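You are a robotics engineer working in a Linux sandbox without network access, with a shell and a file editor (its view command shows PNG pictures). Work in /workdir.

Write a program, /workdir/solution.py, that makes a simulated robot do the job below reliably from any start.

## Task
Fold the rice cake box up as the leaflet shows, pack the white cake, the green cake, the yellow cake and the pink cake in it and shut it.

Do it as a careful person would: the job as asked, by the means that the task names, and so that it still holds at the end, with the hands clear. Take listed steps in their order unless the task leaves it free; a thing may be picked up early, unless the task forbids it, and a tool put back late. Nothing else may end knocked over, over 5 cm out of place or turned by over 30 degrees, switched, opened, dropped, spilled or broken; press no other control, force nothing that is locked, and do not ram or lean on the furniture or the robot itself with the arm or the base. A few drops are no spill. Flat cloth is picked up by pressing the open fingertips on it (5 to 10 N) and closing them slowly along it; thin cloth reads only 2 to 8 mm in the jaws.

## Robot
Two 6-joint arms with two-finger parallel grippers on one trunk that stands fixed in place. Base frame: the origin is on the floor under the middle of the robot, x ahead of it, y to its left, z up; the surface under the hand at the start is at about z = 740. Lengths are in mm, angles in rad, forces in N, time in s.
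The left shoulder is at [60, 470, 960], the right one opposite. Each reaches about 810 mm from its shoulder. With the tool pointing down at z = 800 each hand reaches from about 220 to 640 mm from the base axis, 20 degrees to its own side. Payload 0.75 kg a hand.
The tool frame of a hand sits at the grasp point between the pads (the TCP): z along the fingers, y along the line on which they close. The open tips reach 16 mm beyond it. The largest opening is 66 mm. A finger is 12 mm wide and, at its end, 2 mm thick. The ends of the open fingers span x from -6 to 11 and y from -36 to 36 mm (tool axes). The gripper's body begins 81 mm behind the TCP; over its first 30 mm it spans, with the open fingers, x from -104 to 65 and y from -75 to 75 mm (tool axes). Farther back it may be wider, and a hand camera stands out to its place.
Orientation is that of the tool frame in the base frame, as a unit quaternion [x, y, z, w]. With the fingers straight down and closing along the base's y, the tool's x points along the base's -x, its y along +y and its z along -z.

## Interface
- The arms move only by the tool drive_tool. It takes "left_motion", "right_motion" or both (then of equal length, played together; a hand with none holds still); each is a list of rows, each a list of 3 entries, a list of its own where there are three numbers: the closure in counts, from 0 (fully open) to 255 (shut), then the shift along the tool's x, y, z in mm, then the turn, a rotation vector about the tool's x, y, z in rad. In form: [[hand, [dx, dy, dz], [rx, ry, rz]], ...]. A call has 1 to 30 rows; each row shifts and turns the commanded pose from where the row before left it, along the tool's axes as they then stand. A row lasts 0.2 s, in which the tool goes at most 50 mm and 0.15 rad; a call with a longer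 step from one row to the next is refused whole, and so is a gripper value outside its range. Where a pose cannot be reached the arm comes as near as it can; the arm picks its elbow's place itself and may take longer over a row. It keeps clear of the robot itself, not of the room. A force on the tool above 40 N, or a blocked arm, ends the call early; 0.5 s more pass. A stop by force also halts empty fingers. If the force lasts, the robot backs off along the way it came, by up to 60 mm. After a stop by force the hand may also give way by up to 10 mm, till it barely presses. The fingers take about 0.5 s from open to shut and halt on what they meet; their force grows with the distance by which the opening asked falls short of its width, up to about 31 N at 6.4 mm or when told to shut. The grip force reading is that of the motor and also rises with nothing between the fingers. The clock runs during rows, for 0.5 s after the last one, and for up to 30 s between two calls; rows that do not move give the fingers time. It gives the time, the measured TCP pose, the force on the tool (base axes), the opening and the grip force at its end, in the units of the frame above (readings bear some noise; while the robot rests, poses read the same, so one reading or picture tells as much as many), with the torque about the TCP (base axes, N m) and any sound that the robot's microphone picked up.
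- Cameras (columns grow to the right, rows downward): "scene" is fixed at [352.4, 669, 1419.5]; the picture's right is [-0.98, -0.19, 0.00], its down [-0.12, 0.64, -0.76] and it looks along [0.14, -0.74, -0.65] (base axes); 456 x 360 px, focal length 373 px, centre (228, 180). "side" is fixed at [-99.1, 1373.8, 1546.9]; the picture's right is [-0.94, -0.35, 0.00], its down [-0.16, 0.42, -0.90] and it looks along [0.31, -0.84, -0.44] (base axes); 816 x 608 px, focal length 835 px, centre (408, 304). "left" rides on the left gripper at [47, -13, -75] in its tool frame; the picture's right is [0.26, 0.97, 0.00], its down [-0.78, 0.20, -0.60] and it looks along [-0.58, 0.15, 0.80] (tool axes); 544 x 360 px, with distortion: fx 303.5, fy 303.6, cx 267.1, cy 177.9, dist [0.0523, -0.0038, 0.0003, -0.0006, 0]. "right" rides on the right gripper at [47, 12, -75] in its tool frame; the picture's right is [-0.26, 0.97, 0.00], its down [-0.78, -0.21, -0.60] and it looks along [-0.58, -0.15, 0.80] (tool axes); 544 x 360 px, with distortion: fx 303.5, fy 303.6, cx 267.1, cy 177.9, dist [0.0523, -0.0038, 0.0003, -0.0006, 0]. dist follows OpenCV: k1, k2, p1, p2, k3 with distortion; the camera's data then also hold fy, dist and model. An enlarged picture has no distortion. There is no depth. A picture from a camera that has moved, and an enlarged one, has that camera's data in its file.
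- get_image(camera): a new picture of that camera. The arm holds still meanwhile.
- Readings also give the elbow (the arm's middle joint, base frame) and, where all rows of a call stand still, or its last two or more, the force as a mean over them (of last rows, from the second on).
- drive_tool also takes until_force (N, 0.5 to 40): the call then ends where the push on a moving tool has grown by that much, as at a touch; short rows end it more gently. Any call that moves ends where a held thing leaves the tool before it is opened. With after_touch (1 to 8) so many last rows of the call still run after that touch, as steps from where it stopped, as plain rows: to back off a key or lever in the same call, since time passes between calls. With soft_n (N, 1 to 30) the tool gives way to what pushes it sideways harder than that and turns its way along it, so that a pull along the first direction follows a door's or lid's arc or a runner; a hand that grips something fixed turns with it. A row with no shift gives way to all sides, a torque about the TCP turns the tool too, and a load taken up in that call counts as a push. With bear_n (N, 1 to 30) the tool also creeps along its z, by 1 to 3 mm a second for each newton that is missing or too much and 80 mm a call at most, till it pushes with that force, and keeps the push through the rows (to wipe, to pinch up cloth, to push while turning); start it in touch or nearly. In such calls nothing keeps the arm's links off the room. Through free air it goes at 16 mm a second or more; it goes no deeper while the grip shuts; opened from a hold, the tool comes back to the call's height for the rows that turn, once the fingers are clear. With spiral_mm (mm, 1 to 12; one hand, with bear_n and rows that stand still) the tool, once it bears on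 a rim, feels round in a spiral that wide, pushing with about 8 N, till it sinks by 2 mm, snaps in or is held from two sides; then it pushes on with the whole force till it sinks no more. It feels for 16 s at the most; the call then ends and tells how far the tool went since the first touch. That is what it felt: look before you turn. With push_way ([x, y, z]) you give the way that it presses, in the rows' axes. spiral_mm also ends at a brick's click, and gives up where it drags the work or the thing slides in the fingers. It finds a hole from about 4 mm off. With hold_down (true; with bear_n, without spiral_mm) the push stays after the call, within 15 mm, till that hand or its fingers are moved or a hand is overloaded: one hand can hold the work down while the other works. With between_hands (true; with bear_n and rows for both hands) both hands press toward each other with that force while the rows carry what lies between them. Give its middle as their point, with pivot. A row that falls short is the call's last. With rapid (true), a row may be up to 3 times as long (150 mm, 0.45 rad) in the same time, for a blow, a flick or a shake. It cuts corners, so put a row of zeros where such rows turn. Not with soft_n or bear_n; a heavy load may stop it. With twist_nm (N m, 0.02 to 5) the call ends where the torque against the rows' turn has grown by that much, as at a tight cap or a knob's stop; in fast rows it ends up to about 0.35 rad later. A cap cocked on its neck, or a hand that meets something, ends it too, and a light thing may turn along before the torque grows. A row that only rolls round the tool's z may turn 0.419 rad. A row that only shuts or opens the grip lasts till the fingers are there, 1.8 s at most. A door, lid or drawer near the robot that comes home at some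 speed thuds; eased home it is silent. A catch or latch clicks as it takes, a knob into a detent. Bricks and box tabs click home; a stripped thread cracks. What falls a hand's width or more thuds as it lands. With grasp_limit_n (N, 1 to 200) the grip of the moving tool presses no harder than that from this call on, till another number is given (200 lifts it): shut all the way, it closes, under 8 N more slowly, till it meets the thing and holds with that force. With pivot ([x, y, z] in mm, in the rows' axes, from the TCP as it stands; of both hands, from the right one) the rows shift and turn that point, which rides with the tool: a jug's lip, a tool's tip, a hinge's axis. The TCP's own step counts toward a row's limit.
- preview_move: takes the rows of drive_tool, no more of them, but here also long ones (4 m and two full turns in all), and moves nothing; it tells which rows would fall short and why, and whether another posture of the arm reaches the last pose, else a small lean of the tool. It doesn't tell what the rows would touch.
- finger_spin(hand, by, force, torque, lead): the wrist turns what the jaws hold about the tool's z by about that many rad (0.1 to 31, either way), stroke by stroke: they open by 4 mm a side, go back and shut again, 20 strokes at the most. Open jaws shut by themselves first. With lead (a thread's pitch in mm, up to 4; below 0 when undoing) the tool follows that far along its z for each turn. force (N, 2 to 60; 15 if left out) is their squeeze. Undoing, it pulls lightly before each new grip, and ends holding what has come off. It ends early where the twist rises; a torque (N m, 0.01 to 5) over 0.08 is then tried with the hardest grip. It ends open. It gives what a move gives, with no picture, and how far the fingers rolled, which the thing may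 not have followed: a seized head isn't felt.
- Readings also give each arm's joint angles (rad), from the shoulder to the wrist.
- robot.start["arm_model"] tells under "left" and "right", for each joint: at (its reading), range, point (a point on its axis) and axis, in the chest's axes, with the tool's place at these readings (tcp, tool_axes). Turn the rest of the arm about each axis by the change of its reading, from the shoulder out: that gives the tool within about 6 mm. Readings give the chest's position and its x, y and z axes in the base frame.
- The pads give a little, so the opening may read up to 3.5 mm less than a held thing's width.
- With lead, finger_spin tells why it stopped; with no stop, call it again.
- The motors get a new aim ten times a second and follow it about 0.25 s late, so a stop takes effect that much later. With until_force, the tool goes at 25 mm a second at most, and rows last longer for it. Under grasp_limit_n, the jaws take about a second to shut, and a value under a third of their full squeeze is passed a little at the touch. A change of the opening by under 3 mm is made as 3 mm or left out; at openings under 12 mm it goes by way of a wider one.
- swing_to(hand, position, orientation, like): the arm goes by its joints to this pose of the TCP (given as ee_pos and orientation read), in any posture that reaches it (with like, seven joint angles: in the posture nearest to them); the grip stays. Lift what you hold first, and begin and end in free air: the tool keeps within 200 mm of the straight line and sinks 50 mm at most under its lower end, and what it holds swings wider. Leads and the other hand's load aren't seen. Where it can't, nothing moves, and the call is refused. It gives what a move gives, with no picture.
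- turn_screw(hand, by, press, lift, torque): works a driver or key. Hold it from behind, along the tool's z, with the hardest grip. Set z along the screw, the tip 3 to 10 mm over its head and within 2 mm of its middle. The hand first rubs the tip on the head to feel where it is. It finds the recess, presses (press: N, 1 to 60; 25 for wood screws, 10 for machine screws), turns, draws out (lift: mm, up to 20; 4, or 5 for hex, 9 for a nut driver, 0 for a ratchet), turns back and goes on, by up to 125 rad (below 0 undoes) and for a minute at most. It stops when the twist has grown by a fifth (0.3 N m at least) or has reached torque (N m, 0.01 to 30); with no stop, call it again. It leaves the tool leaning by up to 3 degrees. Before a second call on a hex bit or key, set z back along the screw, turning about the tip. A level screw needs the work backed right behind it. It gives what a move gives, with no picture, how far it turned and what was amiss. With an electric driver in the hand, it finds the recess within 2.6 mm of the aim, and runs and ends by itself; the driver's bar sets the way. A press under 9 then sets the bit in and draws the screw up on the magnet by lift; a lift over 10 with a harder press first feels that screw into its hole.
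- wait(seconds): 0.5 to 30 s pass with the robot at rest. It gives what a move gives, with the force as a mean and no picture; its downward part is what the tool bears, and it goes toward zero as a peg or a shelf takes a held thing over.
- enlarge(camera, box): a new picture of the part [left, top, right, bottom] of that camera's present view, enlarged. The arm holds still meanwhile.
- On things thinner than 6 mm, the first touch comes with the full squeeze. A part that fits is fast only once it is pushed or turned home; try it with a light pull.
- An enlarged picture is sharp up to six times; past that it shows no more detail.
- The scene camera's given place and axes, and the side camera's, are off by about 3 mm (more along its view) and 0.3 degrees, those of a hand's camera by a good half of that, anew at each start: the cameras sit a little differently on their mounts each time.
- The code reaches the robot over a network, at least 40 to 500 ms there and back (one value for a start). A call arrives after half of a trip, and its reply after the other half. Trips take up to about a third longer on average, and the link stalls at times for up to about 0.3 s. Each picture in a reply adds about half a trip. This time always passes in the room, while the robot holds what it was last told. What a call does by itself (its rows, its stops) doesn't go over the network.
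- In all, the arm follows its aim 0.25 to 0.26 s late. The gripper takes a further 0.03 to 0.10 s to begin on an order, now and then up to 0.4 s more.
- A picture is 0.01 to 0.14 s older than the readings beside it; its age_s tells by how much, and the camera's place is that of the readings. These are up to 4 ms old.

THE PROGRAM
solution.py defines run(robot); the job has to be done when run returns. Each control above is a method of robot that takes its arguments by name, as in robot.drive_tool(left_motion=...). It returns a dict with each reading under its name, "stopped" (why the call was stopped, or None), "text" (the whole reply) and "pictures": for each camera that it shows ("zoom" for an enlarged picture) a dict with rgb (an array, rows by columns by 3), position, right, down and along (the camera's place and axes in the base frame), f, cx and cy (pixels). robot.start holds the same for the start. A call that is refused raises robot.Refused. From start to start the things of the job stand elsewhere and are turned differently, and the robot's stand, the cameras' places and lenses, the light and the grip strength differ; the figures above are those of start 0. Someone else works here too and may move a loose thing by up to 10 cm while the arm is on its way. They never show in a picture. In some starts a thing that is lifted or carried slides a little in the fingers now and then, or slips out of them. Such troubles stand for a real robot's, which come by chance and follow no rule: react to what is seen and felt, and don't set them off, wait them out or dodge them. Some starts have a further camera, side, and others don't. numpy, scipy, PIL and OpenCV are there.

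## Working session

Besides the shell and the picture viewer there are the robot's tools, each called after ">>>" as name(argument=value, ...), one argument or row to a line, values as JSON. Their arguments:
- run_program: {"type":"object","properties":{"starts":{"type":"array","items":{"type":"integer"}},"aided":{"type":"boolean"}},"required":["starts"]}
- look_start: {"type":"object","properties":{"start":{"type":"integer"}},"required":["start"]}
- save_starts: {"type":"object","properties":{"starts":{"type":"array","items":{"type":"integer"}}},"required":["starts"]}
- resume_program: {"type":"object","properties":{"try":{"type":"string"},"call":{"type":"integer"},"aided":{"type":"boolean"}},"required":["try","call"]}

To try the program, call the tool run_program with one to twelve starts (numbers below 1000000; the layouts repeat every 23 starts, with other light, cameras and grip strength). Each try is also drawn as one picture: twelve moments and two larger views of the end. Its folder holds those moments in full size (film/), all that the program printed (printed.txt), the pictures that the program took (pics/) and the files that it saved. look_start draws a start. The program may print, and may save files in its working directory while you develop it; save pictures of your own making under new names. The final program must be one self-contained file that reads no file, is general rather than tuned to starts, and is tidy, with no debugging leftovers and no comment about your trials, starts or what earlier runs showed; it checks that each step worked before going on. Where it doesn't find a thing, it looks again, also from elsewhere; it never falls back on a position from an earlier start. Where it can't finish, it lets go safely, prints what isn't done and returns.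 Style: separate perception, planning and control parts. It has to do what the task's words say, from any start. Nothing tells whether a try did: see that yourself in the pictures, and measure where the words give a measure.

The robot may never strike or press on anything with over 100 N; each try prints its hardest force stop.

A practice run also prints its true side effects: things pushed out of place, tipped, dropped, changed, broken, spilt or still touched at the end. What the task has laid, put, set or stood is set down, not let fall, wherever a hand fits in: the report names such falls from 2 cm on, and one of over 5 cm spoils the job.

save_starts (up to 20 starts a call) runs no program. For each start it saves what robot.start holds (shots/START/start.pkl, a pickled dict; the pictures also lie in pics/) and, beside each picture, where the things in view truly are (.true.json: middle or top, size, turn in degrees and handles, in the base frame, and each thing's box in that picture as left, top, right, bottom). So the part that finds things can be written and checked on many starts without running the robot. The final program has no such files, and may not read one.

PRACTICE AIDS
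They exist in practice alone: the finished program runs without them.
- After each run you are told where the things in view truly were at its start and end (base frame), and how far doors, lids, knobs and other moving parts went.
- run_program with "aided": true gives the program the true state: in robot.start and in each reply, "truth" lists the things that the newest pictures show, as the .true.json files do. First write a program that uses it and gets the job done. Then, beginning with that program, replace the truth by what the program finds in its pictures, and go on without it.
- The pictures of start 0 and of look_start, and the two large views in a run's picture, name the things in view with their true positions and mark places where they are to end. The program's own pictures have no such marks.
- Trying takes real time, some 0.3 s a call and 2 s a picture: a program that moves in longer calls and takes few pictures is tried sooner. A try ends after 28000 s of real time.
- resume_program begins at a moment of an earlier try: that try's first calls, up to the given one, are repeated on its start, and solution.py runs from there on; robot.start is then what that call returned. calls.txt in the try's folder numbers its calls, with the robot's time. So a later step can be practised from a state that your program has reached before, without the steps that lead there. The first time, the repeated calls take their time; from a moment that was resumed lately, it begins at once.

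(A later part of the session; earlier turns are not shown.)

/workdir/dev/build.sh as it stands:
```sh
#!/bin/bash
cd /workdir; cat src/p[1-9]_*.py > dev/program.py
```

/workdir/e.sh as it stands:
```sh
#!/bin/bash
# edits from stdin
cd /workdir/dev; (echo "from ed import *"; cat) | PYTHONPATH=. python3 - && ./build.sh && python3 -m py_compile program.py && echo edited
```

```bash
cd /workdir; cat src/p5_job.py
```

```text
# ======================================================================================
# The job
# ======================================================================================

class Workplace:
    """Both hands and all cameras at the table: looking, getting to the work, and making room for it."""

    LOOKOUTS = {"left": vec(290, 430, TABLE + 330), "right": vec(290, -260, TABLE + 330)}

    def __init__(self, robot):
        self.link = Link(robot)
        chest = np.array(robot.start["chest position"])
        self.tracker = Tracker({name: Arm(robot.start["arm_model"][name], chest) for name in HANDS})
        self.eyes, self.room = Eyes(self.link, self.tracker), Room()
        self.planner = Planner(self.tracker, self.room)
        self.hands = {name: Hand(name, self.link, self.tracker) for name in HANDS}
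        self.agenda = []

    @property
    def angles(self):
        return self.tracker.angles

    def travel(self, hand, aim, T=np.eye(4), posture=Posture(1, 1), laden=False):
        """Takes the hand through free air to an aim in the frame T."""
        hand.frame, hand.flip = T, posture.flip
        goal = hand.readings(aim, posture.bend)
        if goal[4] * hand.servo.q[4] < 0:
            self.pass_to(hand, self.aloft(hand, hand.servo.q), aim.gap, laden)
            hand.swing(self.aloft(hand, goal))
        self.pass_to(hand, goal, aim.gap, laden)

    def aloft(self, hand, q):
        """The same posture with the shoulder raised till the hand is well above the box."""
        q = q.copy()
        while self.tracker.tool(hand.name, q)[2, 3] < TABLE + 225:
            q[1] -= 0.03
        return q

    def pass_to(self, hand, q, gap, laden):
        """A free move to these joint readings. An arm that falls short goes on from there, or from farther out."""
        for count in range(5):
            with suppress(OutOfReach):
                if count > 2:
                    outward = unit((hand.tool[:3, 3] - hand.arm.shoulder) * vec(1, 1, 0))
                    hand.go(shifted(hand.aim, (70 * outward + 40 * UP) @ hand.frame[:3, :3]), laden=laden)
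                aims = [hand.in_work(tool, gap) for tool in self.planner.passage(hand.name, hand.servo.q, q, laden)]
                return hand.go(*aims, step=45, spin=0.14, ramp=10, learn=0.6, laden=laden)

    def view(self, hand, eye, target):
        """Points the hand's camera from eye at target, unless it does so already."""
        aim, tool = viewpoint(self.eyes.mounts[hand.name], eye, target), hand.tool
        if np.linalg.norm(tool[:3, 3] - tool_of(aim)[:3, 3]) > 35 or np.linalg.norm(rotvec_of(aim.R.T @ tool[:3, :3])) > 0.25:
            self.travel(hand, aim)

    def park(self, *names, spot=None):
        """Takes these hands out of the way, to where they watch the box or this spot on it."""
        target = edge_points(self.tracker.frames).mean(axis=0) if spot is None else apply(self.tracker.box, spot)
        for name in names:
            self.view(self.hands[name], self.LOOKOUTS[name], target)

    def look(self, guesses=({},), cameras=HANDS):
        """Finds the box without moving the hands; tells whether that worked."""
        self.tracker.loosen(4, 1.5)
        pictures = self.eyes.pictures(cameras)
        if self.eyes.track(pictures, guesses):
            return True
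        pictures += self.eyes.pictures([name for name in (*HANDS, *self.eyes.fixed) if name not in cameras], 450)
        place = place_of(self.tracker.box)
        return self.eyes.search(pictures, place, 140, place[2] + np.arange(-60, 61, 4), guesses)

    def see(self, guesses=({},), cameras=HANDS):
        """Finds the box, from elsewhere if need be."""
        if self.look(guesses, cameras):
            return
        for shift in (vec(0, 0, 0), vec(110, 0, 30)):
            for name, hand in self.hands.items():
                self.view(hand, self.LOOKOUTS[name] + shift, apply(self.tracker.box, 50 * U))
            if self.look(guesses):
                return
        raise Failure("the box cannot be found")

    def reach_for(self, plan, names):
        """Brings these hands to the start of the plan and looks; tells whether the box is as planned."""
        self.park(*[name for name in HANDS if name not in names])
        for name in names:
            self.travel(self.hands[name], plan.way.keys[name][0], self.tracker.box, plan.postures[name])
        self.see(cameras=HANDS if len(names) == 1 else (*HANDS, "scene"))
        for name in names:
            hand, start = self.hands[name], plan.way.keys[name][0]
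            hand.frame = self.tracker.box
            if np.linalg.norm(hand.aim.tip - start.tip) > 18 or np.linalg.norm(rotvec_of(start.R.T @ hand.aim.R)) > 0.15:
                return False
        return True

    def approach(self, task, names=None):
        """Gets to the start of a task; gives the plan, fitted to the panels as they were last seen."""
        for _ in range(4):
            plan = self.make_room(task)
            if self.reach_for(plan, names or list(plan.way.keys)):
                return plan._replace(way=task(self.angles)[plan.index])
        raise Failure("the box does not stay in its place")

    def make_room(self, task):
        """Moves the box if the task cannot be done where it is; gives the plan for the task."""
        for needed, fineness in ((Planner.ENOUGH, 1), (4.5, 2.5), (3, 1), (1.5, 2.5), (0, 2.5)):
            ways = task(self.angles)
            plan = self.planner.choose(ways, self.tracker.box)
            if min(plan.margin, *self.planner.leeway(self.tracker.box[None])) >= needed:
                return plan
            route = self.planner.route([ways] + [later(TYPICAL) for later in self.agenda], fineness)
            while len(route) > 1:
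                route = self.slide(route)
        plan = self.planner.choose(task(self.angles), self.tracker.box)
        if plan.margin < -5:
            raise Failure("there is no place within reach to work on the box")
        return plan

    def moves(self, route):
        return inverse(self.tracker.box) @ on_table(*route[1:].T)

    def slide(self, route):
        """Moves the box along as much of the route as one grip allows; gives the rest of the route."""
        for count in range(len(route), 1, -1):
            plan = self.planner.choose(Slide.ways(self.moves(route[:count]), self.angles), self.tracker.box)
            if plan.margin > (6 if count > 2 else -5):
                break
        else:
            return []
        name, = plan.way.keys
        if not self.reach_for(plan, [name]):
            return []
        hand, way = self.hands[name], Slide(name, plan.way.wall, self.angles, self.moves(route[:count]))
        path = [aim._replace(gap=0.0 if way.wall else OPEN) for aim in way.keys[name][2:-1]]
        if way.wall:
            hand.pinch(way.way_in)
            hold = inverse(hand.tool) @ self.tracker.box
            hand.go(*path[1:], step=15, spin=0.08, hold=1)
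        else:
            hand.go(way.way_in[1], learn=0.8)
            hand.go(path[0], step=4)
            hold = inverse(hand.tool) @ self.tracker.box
            hand.drag(path)
        self.tracker.assume_place(place_of(hand.tool @ hold), 6, 4)
        hand.go(hand.in_work(hand.tool, hand.servo.gap))
        hand.release(distance=80 - hand.aim.tip[2])
        self.see()
        astray = np.abs(place_of(inverse(on_table(*route[count - 1])) @ self.tracker.box)) > (20, 20, 10)
        return [] if astray.any() else route[count - 1:]

    def free_hands(self):
        """After a stop: opens the hands and draws them back."""
        for hand in self.hands.values():
            if hand.tool[2, 3] < TABLE + 220:
                with suppress(Stopped):
                    hand.release(min(OPEN, hand.gap + 14), 20)
                    hand.go(shifted(backed(hand.aim, 25), 35 * UP))


class Job(Workplace):
    """The steps of the job. Each does its work again until the cameras show it done."""

    def __init__(self, robot):
        super().__init__(robot)
        self.cakes, self.homes, self.packed, self.stops = {}, {}, {}, 0

    def steps(self):
        """What is to be done, each with its method and the task that needs room."""
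        def panel(name, **rests):
            return f"raising the {name}", partial(self.raise_panel, name, **rests), partial(Straddle.ways, name)

        def start(spot, enough):
            return f"prying up the {spot}", partial(self.start_panel, spot, enough), partial(Straddle.ways, spot)

        def ear(name, wanted):
            return f"folding in the {name}", partial(self.fold_ear, name, wanted), partial(EarRoll.ways, name)

        return [
            ("finding the blank", self.survey, None),
            *[step for side in HANDS for step in (start(f"{side} back ear", 12), start(f"{side} back ear's root", 6),
                                                  panel(f"{side} side", wanted=81, enough=72, fold=160))],
            *[ear(f"{side} {end} ear", wanted) for end, wanted in (("front", 77), ("back", 86)) for side in HANDS],
            ("raising the front wall", self.curl_front, FrontCurl.ways),
            ("locking the inner wall", self.lock_front, FrontTuck.ways),
            ("lifting the lid off the table", partial(self.crease_back, 66, 7), TipBack.ways),
            *[panel(f"{side} wing", wanted=86, enough=82, fold=169) for side in HANDS],
            panel("flap", wanted=60, enough=52, fold=135),
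            ("creasing the back wall", partial(self.crease_back, 97, 20), TipBack.ways),
            *[(f"packing the {name} cake", partial(self.pack, name), partial(self.placings, name, slot))
              for name, slot in zip(CAKES, SLOTS)],
            ("shutting the lid", self.shut, Closing.ways),
        ]

    def carry_out(self, step):
        """Does a step, and starts it over once if it fails; gives what went wrong in the end, or None."""
        for _ in range(2):
            try:
                return step()
            except (Failure, Stopped) as trouble:
                reason = str(trouble)
                self.free_hands()
        return reason

    def persist(self, attempt, done, tries, guesses=lambda: ({},)):
        """Makes attempts until done() holds; tells whether it does in the end."""
        self.stops = 0
        for count in range(tries):
            if done():
                return True
            try:
                attempt(count)
            except Stopped:
                self.stops += 1
                self.free_hands()
                self.tracker.loosen(10, 5)
                self.see(guesses())
        return done()

    # ---- finding things ----------------------------------------------------------------

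    def survey(self):
        """Finds the blank, the arms' errors, the cakes and the obstacles."""
        eyes, everywhere = self.eyes, (vec(400, 100), 270, np.arange(-180, 180, 5))
        pictures = list(eyes.fixed.values())
        if not eyes.search(pictures, *everywhere):
            for name, hand in self.hands.items():
                self.view(hand, self.LOOKOUTS[name], vec(400, 100, TABLE))
            if not eyes.search([eyes.picture(name) for name in (*HANDS, *eyes.fixed)], *everywhere):
                raise Failure("the blank cannot be found")
        self.park(*HANDS)
        for name, hand in self.hands.items():
            for aim in [None] + self.planner.tour(name, eyes.mounts[name], hand.servo.q, 4):
                if aim:
                    with suppress(Stopped):
                        self.travel(hand, aim)
                views = eyes.pictures([name, "scene"])
                pictures.append(views[0])
                if not eyes.track(views):
                    self.see()
            self.park(name)
        pictures += self.survey_cakes(pictures)
        self.room.carve(eyes.views(pictures), self.tracker.frames, list(self.cakes.values()))

    def survey_cakes(self, pictures):
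        """Notes where the cakes are; gives the further pictures that this took."""
        def on_board(x, y):
            return TABLE + BOARD_THICKNESS

        finds = [self.eyes.find_cake(name, pictures, vec(430, 0), 450, on_board) for name in ("yellow", "green")]
        centre = np.mean([cake[:2] for cake in finds if cake] or [(430, -200)], axis=0)
        closer = [self.view_from_above(centre, turned) for turned in (-35, 35)]
        finds = {name: self.eyes.find_cake(name, closer, centre, 200, on_board) for name in CAKES}
        self.cakes = {name: cake for name, cake in finds.items() if cake}
        return closer

    def view_from_above(self, place, turned=0.0):
        """A picture of this place by the right hand's camera."""
        aim = self.planner.view_from_above("right", self.eyes.mounts["right"], vec(*place[:2], TABLE), turned)
        self.travel(self.hands["right"], aim)
        return self.eyes.picture("right")

    def in_box_frame(self, x, y):
        return apply(inverse(self.tracker.box), (x, y, TABLE))[:2]

    def inside(self, x, y):
        return np.all(np.abs(self.in_box_frame(x, y)) < (75, 80))

    def floor_at(self, x, y):
        return TABLE + (CARD if self.inside(x, y) else BOARD_THICKNESS if self.room.height(x, y) > 0 else 0)

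    def find_cake(self, name, closely):
        """Looks for the cake where it was last seen, then closely and all over."""
        last = vec(*self.cakes[name][:2]) if name in self.cakes else vec(430, -150)
        cake = None if closely else self.eyes.find_cake(name, [self.view_from_above(last)], last, 140, self.floor_at)
        if cake is None:
            cake = next(filter(None, (self.examine(name, near) for near in self.likely_places(name, last))), None)
        if cake is None:
            raise Failure(f"the {name} cake cannot be found")
        self.cakes[name] = cake

    def likely_places(self, name, last):
        """Where the cake may be, the likeliest place first. If it has fallen, that was on its way to the box."""
        box, tried = self.tracker.box[:2, 3], []
        for turned in (30, -30):
            pictures = [self.view_from_above(place, turned) for place in (last, box)]
            pictures += map(self.eyes.picture, ("left", *self.eyes.fixed))
            finds = [self.eyes.find_cake(name, pictures, last + share * (box - last), reach, self.floor_at, least=0.3)
                     for share, reach in ((0, 110), (0.5, 110), (1, 110), (0.5, 420))]
            for cake in sorted(filter(None, finds), key=lambda cake: -cake.score):
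                new = all(np.linalg.norm(cake.middle - place) > 40 for place in tried)
                if new and self.room.height(cake.x, cake.y) < 70:
                    tried.append(cake.middle)
                    yield cake.middle

    def examine(self, name, near):
        """Looks at the cake from all sides, and at the packed ones too, as it may have struck them."""
        above = []
        for turned in (-60, 0, 60):
            above.append(self.view_from_above(near, turned))
            self.tracker.loosen(2, 1)
< truncated lines 302-366 >
...le the right does its work."""
        left, right = self.hands.values()
        plan, wall = self.approach(task, ["left"]), self.angles["left side"]
        left.pinch(plan.way.way_in)
        left.go(plan.way.hold(0))
        self.tracker.assume_angle("left side", 90, 2)
        self.travel(right, plan.way.keys["right"][0], left.frame, plan.postures["right"])
        self.look(cameras=("right", "scene"))
        right.frame = self.tracker.box
        work(plan.way)
        left.release()
        self.tracker.assume_angle("left side", max(wall, 84), 4)
        self.park(*HANDS, spot=vec(-90, 0, 30))
        self.see(guesses(), (*HANDS, *self.eyes.fixed))

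    @staticmethod
    def front_rests(*names):
        """Guesses at the front panels' angles. Once they are home, they hold the sides and front ears square."""
        def guess(spread, *angles):
            return {hinge: (angle, spread) for hinge, angle in zip(("front", "top", "inner"), angles)}

        square = {hinge: (89.5, 1) for hinge in HINGES if hinge.endswith(("side", "front ear"))}
        rests = {"flat": guess(5, 3, 0, 0), "raised": guess(5, 47, 3, 2), "curled": guess(6, 48, 42, 4),
                 "loose": guess(9, 54, 55, 33), "home": {**guess(3, 90, 80, 99), **square}}
        return [rests[name] for name in names]

    def curl_front(self):
        """Rolls the front wall up, and the panels on it over, till the inner wall stays upright or beyond."""
        left, right = self.hands.values()

        def curl(way):
            left.go(way.hold(way.tilt), spin=0.05, hold=1)
            right.go(*way.hooking, step=10, learn=0.5)
            left.go(way.hold(0), way.bracing(), spin=0.04, hold=1)
            right.go(*way.curling, step=9)
            right.go(*way.leaving, step=20)

        guesses = partial(self.front_rests, "curled", "raised", "flat")
        if not self.persist(lambda count: self.work_on_front(FrontCurl.ways, curl, guesses),
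                            lambda: front_edge(self.angles)[0] > -130, 4, guesses):
            raise Failure("the front wall does not stay up")

    def lock_front(self):
        """Tucks the inner wall in over the ears, and clicks its tabs into their slots."""
        right, clicks = self.hands["right"], self.link.clicks

        def tuck(way):
            right.go(*way.entering[:2], learn=0.8)
            right.go(*way.entering[2:], step=10)
            right.go(*[way.tucking(*stage) for stage in ((195, 17, 3), (210, 12, 6), (220, 8, 6))], step=5, hold=1)
            right.go(*[way.tucking(*stage) for stage in ((230, 4, 5), (240, 0, 5), (248, 0, 4))], step=4, hold=1)
            right.ask(0.0)
            right.go(way.clamp(0, 2), hold=1, grasp_limit_n=FULL_SQUEEZE)
            for lean, press in ((-3, 6), (-5, 9), (-7, 10), (-7, 14)):
                with suppress(OutOfReach):
                    right.go(way.clamp(8), spin=0.05, hold=1)
                    right.go(way.clamp(lean, press), spin=0.05, hold=1)
                if clicked():
                    break
            right.release(40.0, 70)

        def clicked():
            return self.link.clicks >= clicks + 2

        def guesses():
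            return self.front_rests("home") if clicked() else self.front_rests("home", "loose", "curled", "raised")

        def attempt(count):
            self.curl_front()
            self.work_on_front(FrontTuck.ways, tuck, guesses)

        self.persist(attempt, lambda: clicked() and front_is_up(self.angles), 5, guesses)
        if not front_is_up(self.angles):
            raise Failure("the inner wall does not click in")
        self.tracker.make_fast(*self.front_rests("home"))

    def crease_back(self, tip, enough):
        """Tips the box back by this angle or more, till the back wall rests at an angle that is enough."""
        def guesses():
            return [{"back": (back, 6), "lid": (1, 3)} for back in (1.5 * enough, 0.3 * enough, 2.4 * enough)]

        def attempt(count):
            for ear in ("left back ear", "right back ear"):
                if count > 0 or self.angles[ear] < 80:
                    self.roll_ear(ear, 3)
            way = self.approach(TipBack.ways).way
            hand, angles = self.hands[next(iter(way.keys))], np.linspace(0, min(tip + 8 * count, 97), 15)
            hand.pinch(way.way_in)
            hand.go(*[way.aim(angle, np.interp(angle, (25, 70), (1, 4))) for angle in angles[1:]], hold=2)
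            hand.go(*[way.aim(angle, angle / 25) for angle in angles[-2::-1]], spin=0.149, hold=1)
            hand.release()
            self.tracker.loosen(8, 3)
            self.park(hand.name)
            self.see(guesses(), (*HANDS, *self.eyes.fixed))

        if not self.persist(attempt, lambda: self.angles["back"] >= enough, 4, guesses):
            raise Failure("the back wall does not take a crease")

    # ---- packing -----------------------------------------------------------------------

    def pack(self, name):
        def attempt(count):
            self.park("left")
            self.see()
            self.find_cake(name, closely=name in self.homes or count > 2)
            cake = self.cakes[name]
            if cake.askew or self.inside(cake.x, cake.y):
                within_reach = (not cake.askew and self.note_packed(name, 12 + 2 * count)) or self.put_right(name, count)
            else:
                within_reach = self.carry_in(name, count) or self.put_right(name, count)
            if not within_reach and not self.note_packed(name, np.inf):
                raise Failure(f"the {name} cake is out of reach")

        if not self.persist(attempt, lambda: name in self.packed, 9):
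            raise Failure(f"the {name} cake does not get into the box")
        self.room.measure(self.loose_cakes())

    def carry_in(self, name, count):
        """Takes a cake that lies flat to the next slot; tells whether it is within reach."""
        picks = self.picks(name)
        if picks:
            way = self.make_room(partial(Place.ways, free_slot(list(self.packed.values())), picks)).way
            if self.look_closely(name, way.pick, trusting=count >= 2) and self.pick_up(name, way.pick):
                try:
                    self.set_down(name, way)
                finally:
                    self.put_back(way.pick, self.cakes[name].frame)
        return bool(picks)

    def put_right(self, name, count):
        """Takes a cake that has fallen back to the board, and turns it up; tells whether it is within reach."""
        cake = self.cakes[name]
        homes = [*self.homes.values()] or [Cake(cake.x, cake.y, 0, self.floor_at(cake.x, cake.y), 1)]
        with self.among_others(name):
            way = max((self.planner.righting(hand, cake, home) for hand in HANDS for home in homes),
                      key=lambda option: option.merit)
        if way.margin < -12:
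            return False
        if self.look_closely(name, way.take, trusting=count >= 4) and self.pick_up(name, way.take):
            self.cakes[name] = way.release
            self.put_back(way.put, way.release.frame)
        return True

    def loose_cakes(self, but=None):
        return [cake for name, cake in self.cakes.items() if name != but and name not in self.packed]

    def note_packed(self, name, astray):
        """Counts the cake as packed if it lies in the box, no farther than this from an empty slot."""
        place = self.in_box_frame(*self.cakes[name][:2])
        slot, taken = nearest_slot(place), map(nearest_slot, self.packed.values())
        near = np.abs(place - SLOTS[slot]).max() < astray and (slot not in taken or np.isinf(astray))
        if near and self.inside(*self.cakes[name][:2]):
            self.packed[name] = place
        return name in self.packed

    def placings(self, name, slot, angles):
        """The ways to set the cake into the slot, as far as can be told in advance."""
        picks = self.picks(name) if name in self.cakes else []
        return Place.ways(slot, picks or [Pick("right", V, 13)], angles)

    @contextmanager
    def among_others(self, name):
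        """Makes the box and all cakes but this one the obstacles, for the time being."""
        packed = [Cake(*apply(self.tracker.box, (*place, 0))[:2], 0, TABLE, 1) for place in self.packed.values()]
        self.room.measure(self.loose_cakes(but=name) + packed, face_points(self.tracker.frames))
        yield
        self.room.measure(self.loose_cakes())

    def picks(self, name):
        """The good ways to take the cake, one for each hand and each lean of it."""
        with self.among_others(name):
            plans = [self.planner.choose([Pick(hand, across, pitch) for across in Pick.SIDES], self.cakes[name].frame)
                     for hand in HANDS for pitch in Pick.PITCHES]
        needed = np.clip(max(plan.margin for plan in plans) - 2, -7, Planner.ENOUGH)
        return [plan.way for plan in plans if plan.margin >= needed]

    def look_closely(self, name, way, trusting):
        """Brings the hand over the cake; tells whether that is still in its place.

        Glare can spoil the close look. If trusting, the look taken just before it will then do.
        """
        cake = self.cakes[name]
        self.park(*[hand for hand in HANDS if hand != way.hand])
        self.travel(self.hands[way.hand], way.keys[way.hand][0], cake.frame)
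        if cake.askew or self.inside(cake.x, cake.y):
            seen = self.eyes.sight_cake(name, way.hand, cake)
        else:
            seen = self.eyes.find_cake(name, [self.eyes.picture(way.hand)], cake, 40, lambda x, y: cake.floor)
        seen = seen or (cake if trusting else None)
        if seen is None or np.hypot(seen.x - cake.x, seen.y - cake.y) > 20:
            return False
        self.cakes[name] = seen._replace(yaw=cake.yaw + (seen.yaw - cake.yaw + 45) % 90 - 45)
        return True

    def pick_up(self, name, way):
        """Takes the cake under the hand; tells whether the hand has got it."""
        hand, cake = self.hands[way.hand], self.cakes[name]
        _, grip, lifted = way.keys[way.hand]
        hand.frame = cake.frame
        if not cake.askew:
            self.homes.setdefault(name, cake)
        hand.go(backed(grip, 32), learn=0.8)
        hand.go(grip, step=12, learn=0.6)
        if not hand.closes_on(way.width):
            hand.release(grip.gap, 70)
            return False
        hand.go(lifted._replace(gap=0.0), step=20, laden=True)
        return True

    def set_down(self, name, way):
        """Sets the held cake into its slot, if that is still within reach, and counts it once it is seen there."""
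        hand = self.hands[way.pick.hand]
        for _ in range(3):
            self.travel(hand, way.aim(66), self.tracker.box, laden=True)
            if not (self.look() and hand.holds(CAKE_SIZE[0])) or self.planner.choose([way], self.tracker.box).margin < -5:
                return
            hand.frame = self.tracker.box
            if np.linalg.norm(hand.aim.tip - way.aim(66).tip) < 12:
                hand.go(way.aim(52), way.aim(40), step=15, learn=0.8, laden=True)
                hand.go(way.aim(12), step=10, learn=0.6, laden=True)
                hand.lay_down(way.aim(1))
                self.look()
                slot = apply(self.tracker.box, (*way.slot, 0))
                seen = self.eyes.find_cake(name, self.eyes.pictures(HANDS), slot, 40, self.floor_at)
                if seen:
                    self.cakes[name] = seen
                    self.note_packed(name, 12)
                return

    def put_back(self, way, T):
        """If the hand still holds a cake, sets it down in this frame, as the way would take it from there."""
        hand = self.hands[way.hand]
        _, grip, lifted = (aim._replace(gap=0.0) for aim in way.keys[way.hand])
        if hand.servo.gap == 0 and hand.closes_on(*CAKE_SIZE):
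            self.travel(hand, lifted, T, laden=True)
            hand.lay_down(grip)

    # ---- shutting ----------------------------------------------------------------------

    def shut(self):
        def attempt(count):
            way = self.approach(Closing.ways).way
            try:
                if not flap_is_in(self.angles):
                    self.fold_lid(way)
                    self.tuck_flap(way)
                self.press_lid(way)
            except Stopped:
                self.free_hands()
            self.tracker.loosen(10, 5)
            self.park(*HANDS)
            self.see(guesses(), (*HANDS, "scene"))

        def guesses():
            return self.lid_rests((88, 93, 88), (86, 79, 89), (72, 62, 70), (52, 47, 60), (50, 20, 66), (30, 4, 66))

        def done():
            return flap_is_in(self.angles) and self.angles["back"] + self.angles["lid"] > 173

        if not self.persist(attempt, done, 5, guesses):
            raise Failure("the lid does not stay shut")

    @staticmethod
    def lid_rests(*stages):
        return [{"back": (back, 2 + (90 - back) / 4), "lid": (lid, 2 + (90 - back) / 4), "flap": (flap, 2 + (90 - back) / 4)}
                for back, lid, flap in stages]

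    def fold_lid(self, way):
        left, right = self.hands.values()
        drive({left: way.behind[1:], right: way.stopping[1:2]}, learn=0.8, grasp_limit_n=FULL_SQUEEZE)
        right.go(way.stopping[2], step=10, learn=0.5)
        left.go(*way.raising, step=16)
        left.go(*way.folding, way.backing(1), step=8, hold=1)
        if self.look([{"back": (90, 2), "lid": (lid, 5), "flap": (self.angles["flap"], 5)} for lid in (60, 50)],
                     (*HANDS, "scene")):
            left.frame = right.frame = self.tracker.box
        if self.angles["back"] + self.angles["lid"] < 138:
            raise Stopped("the lid jams")

    def tuck_flap(self, way):
        """The flap is springy, so the left hand pushes against the right all the while."""
        left, right = self.hands.values()
        *near, touch = way.at_flap(self.angles)
        right.go(*near, step=20, learn=0.6)
        right.go(touch, step=6)
        drive({left: [way.backing(push) for push in (1.5, 2.5, 3, 3)], right: way.tucking}, step=5, hold=1)
        drive({left: [way.backing(push) for push in (2, 1, 1)], right: way.freeing}, step=5)

    def press_lid(self, way):
        left, right = self.hands.values()
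        if right.aim.tip[0] < -100:
            right.go(way.pressing[0], learn=0.6)
        right.go(*way.pressing[1:], step=6, hold=2)
        left.go(*way.away, step=15)
        right.go(right.aim._replace(load=pressing(4)), hold=2)
        right.release(OPEN, 100)


def run(robot):
    job = Job(robot)
    steps = job.steps()
    for number, (_, step, _) in enumerate(steps):
        job.agenda = [task for _, _, task in steps[number:] if task]
        trouble = job.carry_out(step)
        if trouble is not None:
            print(f"Given up: {trouble}. Not done: {', '.join(what for what, _, _ in steps[number:])}.")
            return
    print("The box is folded, packed and shut.")
```

```bash
cd /workdir; sed -n 296,368p src/p5_job.py; echo ------; sed -n 490,621p src/p2_perception.py; cat dev/exp3.py
```

```text
    def examine(self, name, near):
        """Looks at the cake from all sides, and at the packed ones too, as it may have struck them."""
        above = []
        for turned in (-60, 0, 60):
            above.append(self.view_from_above(near, turned))
            self.tracker.loosen(2, 1)
            self.eyes.track(above[-1:] + self.eyes.pictures(["scene"]))
        for other, place in self.packed.items():
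            seen = self.eyes.find_cake(other, above, apply(self.tracker.box, (*place, 0)), 25, self.floor_at)
            self.packed[other] = self.in_box_frame(seen.x, seen.y) if seen else place
        pictures = above + [self.eyes.picture(camera, near, 150) for camera in self.eyes.fixed]
        return self.eyes.examine_cake(name, pictures, near, self.floor_at)

    # ---- folding -----------------------------------------------------------------------

    def rests(self, name, *rests):
        """Guesses at a panel's angle; a side that has been folded far may have bent its ears."""
        ears = {ear: (min(self.angles[ear], 0), 14) for ear in HINGES if PANELS[ear].parent == name}
        return [{name: (rest, 7), **(ears if rest > 60 else {})} for rest in rests]

    def stroke(self, spot, fold=0.0):
        """Pries the panel up at this spot if it lies on the table, else folds it as far as that."""
        way = self.approach(partial(Straddle.ways, spot)).way
        stroke = Stroke(self.hands[next(iter(way.keys))], way, 4.0 * self.stops)
        stroke.seat()
        rest = max(way.angle, spring_back(stroke.fold(fold) if fold and not way.flat else stroke.pry()))
        stroke.leave()
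        self.tracker.loosen(8, 3)
        halfway = [(rest + way.angle) / 2] if rest > way.angle + 25 else []
        self.see(self.rests(way.crease.panel, rest, *halfway, way.angle))

    def start_panel(self, spot, enough):
        name = CREASES[spot].panel
        self.persist(lambda count: self.stroke(spot), lambda: self.angles[name] >= enough, 4,
                     lambda: self.rests(name, self.angles[name], 20))

    def raise_panel(self, name, wanted, enough, fold):
        """Folds a side, a wing or the flap beyond upright till it rests at the wanted angle."""
        def attempt(count):
            self.stroke(name, fold)

        def guesses():
            return self.rests(name, self.angles[name], 25, 50, 75)

        self.persist(attempt, lambda: self.angles[name] >= enough, 9, guesses)
        self.persist(attempt, lambda: not enough <= self.angles[name] < wanted, 2, guesses)
        if self.angles[name] < enough:
            raise Failure(f"the {name} does not stay up")

    def roll_ear(self, name, count):
        """The box may turn along with the ear. So each further roll presses harder, and brings it less far back."""
        way = self.approach(partial(EarRoll.ways, name)).way
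        hand, press, back = self.hands[next(iter(way.keys))], 5 + min(count, 3), 92 + min(7 * count, 18)
        hand.pinch([way.aim(way.angle, 36.0, 28), way.aim(way.angle, 36.0)])
        hand.go(*[way.rolling(angle, press) for angle in np.linspace(way.angle, way.FOLD, 22)[1:]], spin=0.149, hold=1)
        hand.go(*[way.rolling(angle, press) for angle in np.linspace(way.FOLD, back, 9)[1:]], spin=0.149)
        hand.release(30.0, 48)
        self.tracker.loosen(15, 8)
        self.see([{name: (angle, 8)} for angle in (84, 55, way.angle)])

    def fold_ear(self, name, wanted):
        """Rolls an ear in till it rests at the wanted angle. A back ear that stands out would jam the back wall."""
        def guesses():
            return [{name: (angle, 10)} for angle in (self.angles[name], 25, 55, 80)]

        self.persist(partial(self.roll_ear, name), lambda: self.angles[name] >= wanted, 4, guesses)
        if self.angles[name] < 70:
            raise Failure(f"the {name} does not stay in")

    def work_on_front(self, task, work, guesses):
        """Holds the box in the left hand while the right does its work."""
        left, right = self.hands.values()
        plan, wall = self.approach(task, ["left"]), self.angles["left side"]
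------
    CORNER, CELL, SHAPE = vec(0, -700, TABLE), 10.0, (95, 140, 40)
    EDGE, UNSEEN = 210.0, 110.0

    def __init__(self):
        self.cells = self.CORNER + self.CELL * np.moveaxis(np.indices(self.SHAPE, "f4"), 0, -1)
        self.heights = np.full(self.SHAPE[:2], self.UNSEEN)
        self.measure([])

    def carve(self, views, frames, cakes):
        """Finds the height of every place from views of (picture, table colour) of the flat blank."""
        levels = self.cells[:, :, ::2]
        clear = np.zeros(levels.shape[:3], bool)
        for picture, table in views:
            pixels = picture.project(levels).reshape(len(levels), -1, 2)
            clear |= (sample(bare_table(picture, table), pixels) > 0.9).reshape(clear.shape)
        heights = np.where(clear.any(axis=2), clear.argmax(axis=2), levels.shape[2]) * 2 * self.CELL
        ground = self.cells[:, :, 0]
        from_blank = apply(inverse(frames[0]), ground.reshape(-1, 3))
        blank = sum(in_polygon(panel.outline, from_blank) for panel in PANELS.values()).reshape(heights.shape)
        heights[ndimage.binary_dilation(blank) | (ground[..., 0] < self.EDGE)] = 0
        heights *= ndimage.binary_opening(heights > 0, np.ones((3, 3)))
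        board = np.linalg.norm(ground[..., :2] - np.mean([cake[:2] for cake in cakes], axis=0), axis=2) < 185
        self.heights = np.where(board, np.minimum(heights, BOARD_THICKNESS + 8), heights)
        self.measure(cakes)

    def measure(self, cakes, points=np.zeros((0, 3))):
        """Works out the distance from every cell to the nearest obstacle, these cakes and points included."""
        solid = self.cells[..., 2] < TABLE + self.heights[..., None]
        solid[tuple(np.clip(np.round((points - self.CORNER) / self.CELL), 0, vec(*self.SHAPE) - 1).astype(int).T)] = True
        solid |= np.all((self.cells >= STAND_LOW - 4) & (self.cells <= STAND_HIGH), axis=-1)
        for cake in cakes:
            near = np.linalg.norm(self.cells[..., :2] - cake[:2], axis=-1) < 32
            solid |= near & (self.cells[..., 2] < cake.floor + CAKE_SIZE[2])
        self.distance = ndimage.distance_transform_edt(~solid, sampling=self.CELL).astype("f4")

    def clearance(self, points):
        cells = np.moveaxis((points - self.CORNER) / self.CELL, -1, 0)
        return ndimage.map_coordinates(self.distance, cells, order=1, mode="nearest") - 2

    def height(self, x, y):
        cell = np.clip(np.round((vec(x, y) - self.CORNER[:2]) / self.CELL), 0, vec(*self.heights.shape) - 1)
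        return self.heights[tuple(cell.astype(int))]


class Eyes:
    """Takes pictures and finds the box and the cakes in them."""

    def __init__(self, link, tracker):
        self.link, self.tracker = link, tracker
        start = link.reading["pictures"]
        self.fixed = {name: Picture(name, start[name]) for name in Tracker.FIXED if name in start}
        self.mounts = {hand: inverse(tracker.arms[hand].forward(link.joints(hand))) @ Picture(hand, start[hand]).pose
                       for hand in HANDS}
        self.table = {}

    def picture(self, name, centre=None, half=300.0):
        """A new picture; a fixed camera's is enlarged round centre, if that is given."""
        if name in self.fixed and centre is not None:
            whole = self.fixed[name]
            depth = max((centre - whole.eye) @ whole.pose[:3, 2], 1)
            extent = whole.size * min(0.5, whole.focal[0] * half / depth / whole.size[0])
            middle = np.clip(whole.project(centre), extent, whole.size - extent)
            box = [int(round(v)) for v in (*(middle - extent), *(middle + extent))]
            picture = Picture(name, self.link.call("enlarge", camera=name, box=box)["pictures"]["zoom"])
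        else:
            picture = Picture(name, self.link.call("get_image", camera=name)["pictures"][name])
        if name in HANDS:
            picture.q = self.link.joints(name)
            self.tracker.note_posture(name, picture.q)
        self.tracker.place(picture)
        return picture

    def pictures(self, names, half=300.0):
        centre = edge_points(self.tracker.frames).mean(axis=0)
        return [self.picture(name, centre, half) for name in names]

    def track(self, pictures, guesses=({},)):
        """Follows the box into these pictures; tells whether it was found."""
        if not self.tracker.update(pictures, guesses):
            return False
        for picture in pictures:
            colour = table_colour(picture, self.tracker.frames)
            if colour is not None:
                self.table.setdefault(picture.name, []).append(colour)
        return True

    def search(self, pictures, centre, reach, headings, guesses=({},)):
        """Finds the box anew; tells whether it was found."""
        before = place_of(self.tracker.box)
        angles = {**self.tracker.angles, **{name: angle for name, (angle, _) in guesses[0].items()}}
        self.tracker.assume_place(search_box(pictures, angles, centre, reach, headings), 6, 2)
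        found = self.track(pictures, guesses)
        if not found:
            self.tracker.assume_place(before, 10, 4)
        return found

    def views(self, pictures):
        """The pictures whose camera's table colour is known, each with that colour."""
        for picture in pictures:
            self.tracker.place(picture)
        return [(p, np.median(self.table[p.name], axis=0)) for p in pictures if p.name in self.table]

    def find_cake(self, name, pictures, centre, reach, floor_at, least=0.5):
        """The cake lying flat within reach of centre, or None; floor_at(x, y) tells what it would lie on."""
        views, centre = self.views(pictures), vec(*centre[:2])
        cake = search_cake(views, name, centre, floor_at(*centre), reach, 3.0, (0, 30, 60))
        for reach, step, yaws in ((24, 2.0, np.arange(-45, 45, 9)), (6, 1.0, np.arange(-9, 10, 3))):
            cake = search_cake(views, name, vec(*cake[:2]), floor_at(*cake[:2]), reach, step, cake.yaw + yaws)
        return cake if cake.score > least else None

    def examine_cake(self, name, pictures, near, floor_at):
        """The cake near this point, however it lies, or None. The pictures must show it from several sides."""
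        views = self.views(pictures)
        steep = [view for view in views if view[0].name in HANDS]
        near = search_cake(steep, name, near, TABLE + 20, 90, 3.0, (0, 30, 60)).middle
        cake = flower_up(views, fit_cake(views, name, near))
        if cake.score < 0.38 or colour_share(steep, name, cake) < 0.3:
            return None
        floor = floor_at(cake.x, cake.y)
        if cake.lean[2, 2] < cosd(15) or cake.floor > floor + 9:
            return cake
        return Cake(cake.x, cake.y, place_of(frame(cake.lean, 0))[2], np.clip(cake.floor, TABLE, floor), cake.score)

    def sight_cake(self, name, hand, cake):
        """The cake, shifted across the fingers to where the camera of the hand over it shows it; or None."""
        (picture, table), = self.views([self.picture(hand)])
        across = self.tracker.tool(hand, picture.q)[:3, :2]
        middles = cake.middle + np.mgrid[-21:22:1.5, -21:22:1.5].reshape(2, -1).T @ across.T
        R = np.tile(turn(UP, cake.yaw) @ cake.lean, (len(middles), 1, 1))
        scores = CakeMatcher(picture, table, name, cake.middle).rate(middles, R, 1.5)
        x, y, z = middles[scores.argmax()]
        return cake._replace(x=x, y=y, floor=z - CAKE_SIZE[2] / 2) if scores.max() > 0.3 else None
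"""practice only: drops cakes on purpose to get pictures of odd poses"""
from harness import *
import harness,copy
def sample_views(job,name,tag):
    t=S.truth[name+' cake'];c=vec(*t['centre'])
    pics=[job.view_from_above(c,a) for a in (-60,0,60)]
    pics+=[job.eyes.picture(n,c,150) for n in job.eyes.fixed]
    truth={n:dict(S.truth[n+' cake']) for n in CAKES}
    views=job.eyes.views(pics)
    for p,_ in views: p.rgb=p.rgb.copy()
    pickle.dump((views,truth,job.tracker.frames),open(f'sample_{tag}.pkl','wb'));log('sample',tag,name,truth[name]['centre'],truth[name]['tilt'])
def drop(job,name,target,rng,mode):
    job.find_cake(name,False);picks=[p for p in job.picks(name) if p.hand=='right']
    if not picks: return False
    way=min(picks,key=lambda p:abs(p.pitch-13));hand=job.hands['right']
    if not (job.look_closely(name,way,True) and job.pick_up(name,way)): return False
    ang=rng.uniform(0,360);r={'stack':rng.uniform(5,22),'lean':rng.uniform(26,42),'side':0}[mode]
    here=job.cakes[name];T=here.frame.copy();T[:2,3]=vec(*target[:2])+r*vec(cosd(ang),sind(ang));T[:3,:3]=turn(UP,rng.uniform(-40,40))@T[:3,:3]
    aim=way.keys['right'][2]._replace(gap=0.0)
    if mode=='side':
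        aim=carried(aim,about(turn(aim.R[:,1],(1 if np.cross(aim.R[:,1],aim.R[:,2])[2]>0 else -1)*-(way.pitch+40)),aim.tip))
    with suppress(Stopped):
        hand.frame=T;hand.go(shifted(aim,12*UP),step=20,laden=True)
    hand.grip(OPEN);hand.go(backed(hand.aim,60));job.eyes.picture('scene');job.eyes.picture('right');return True
def drops(robot):
    job=Job(robot);S.job=job;job.survey();rng=np.random.default_rng(int(abs(robot.start['right_ee_pos'][0])*10))
    a,b,c,d=rng.permutation(CAKES);job.park('left')
    if drop(job,a,job.cakes[b],rng,rng.choice(['stack','lean','lean'])): sample_views(job,a,'a')
    if drop(job,c,job.cakes[d],rng,'lean') if rng.random()<.5 else drop(job,c,job.cakes[c],rng,'side'): sample_views(job,c,'c')

def recover(job,name):
    for i in range(5):
        try:
            job.find_cake(name,True)
            if not job.cakes[name].askew: log('DONE',name,i,S.truth[name+' cake']['tilt']);print(name,'flat after',i,'true tilt',S.truth[name+' cake']['tilt']);return
            if not job.put_right(name,0): log('UNREACHABLE');print(name,'unreachable');return
        except Stopped as e: log('stopped',e);job.free_hands()
        except Failure as e: log('FAILED',e);print(name,e);return
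    print(name,'not righted')
def rescues(robot):
    job=Job(robot);S.job=job;job.survey();rng=np.random.default_rng(int(abs(robot.start['right_ee_pos'][0])*10))
    a,b,c,d=rng.permutation(CAKES);job.park('left')
    if drop(job,a,job.cakes[b],rng,rng.choice(['stack','lean','lean'])): recover(job,a)
    if drop(job,c,job.cakes[d],rng,'lean') if rng.random()<.5 else drop(job,c,job.cakes[c],rng,'side'): recover(job,c)
def faults(robot,**k):
    """whole run; every cake is let go once somewhere on its way"""
    rng=np.random.default_rng(int(abs(robot.start['right_ee_pos'][0])*10));done=set()
    @wrapm(Job,'set_down')
    def _(old,s,name,way):
        if name in done: return old(s,name,way)
        done.add(name);hand=s.hands[way.pick.hand];hand.frame=s.tracker.box
        aims=[hand.in_work(t,0.0) for t in s.planner.passage(hand.name,hand.servo.q,hand.readings(way.aim(66),1),True)]
        tips=np.array([a.tip for a in aims]);left=np.r_[np.cumsum(np.linalg.norm(np.diff(tips[:,:2],axis=0),axis=1)[::-1])[::-1],0]
        d=rng.uniform(0,min(150,left[0]));i=max(int(np.argmax(left<=d)),1);share=(left[i-1]-d)/max(left[i-1]-left[i],1e-6)
        hand.go(*aims[:i],between(aims[i-1],aims[i],np.clip(share,0,1)),step=45,spin=.14,laden=True)
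        log('DROP',name,d,hand.aim.tip);hand.grip(OPEN);raise Stopped('injected')
    harness.run(robot,**k)
```

```bash
cd /workdir; ./e.sh <<'E'
sub(p2,"cake.score < 0.38","cake.score < 0.42")
E
cp -r src src_ctx17; cat solution.py
```

```text
edited
import sys; sys.path.insert(0,'/workdir/dev')
import exp3
def run(robot): exp3.faults(robot)
```

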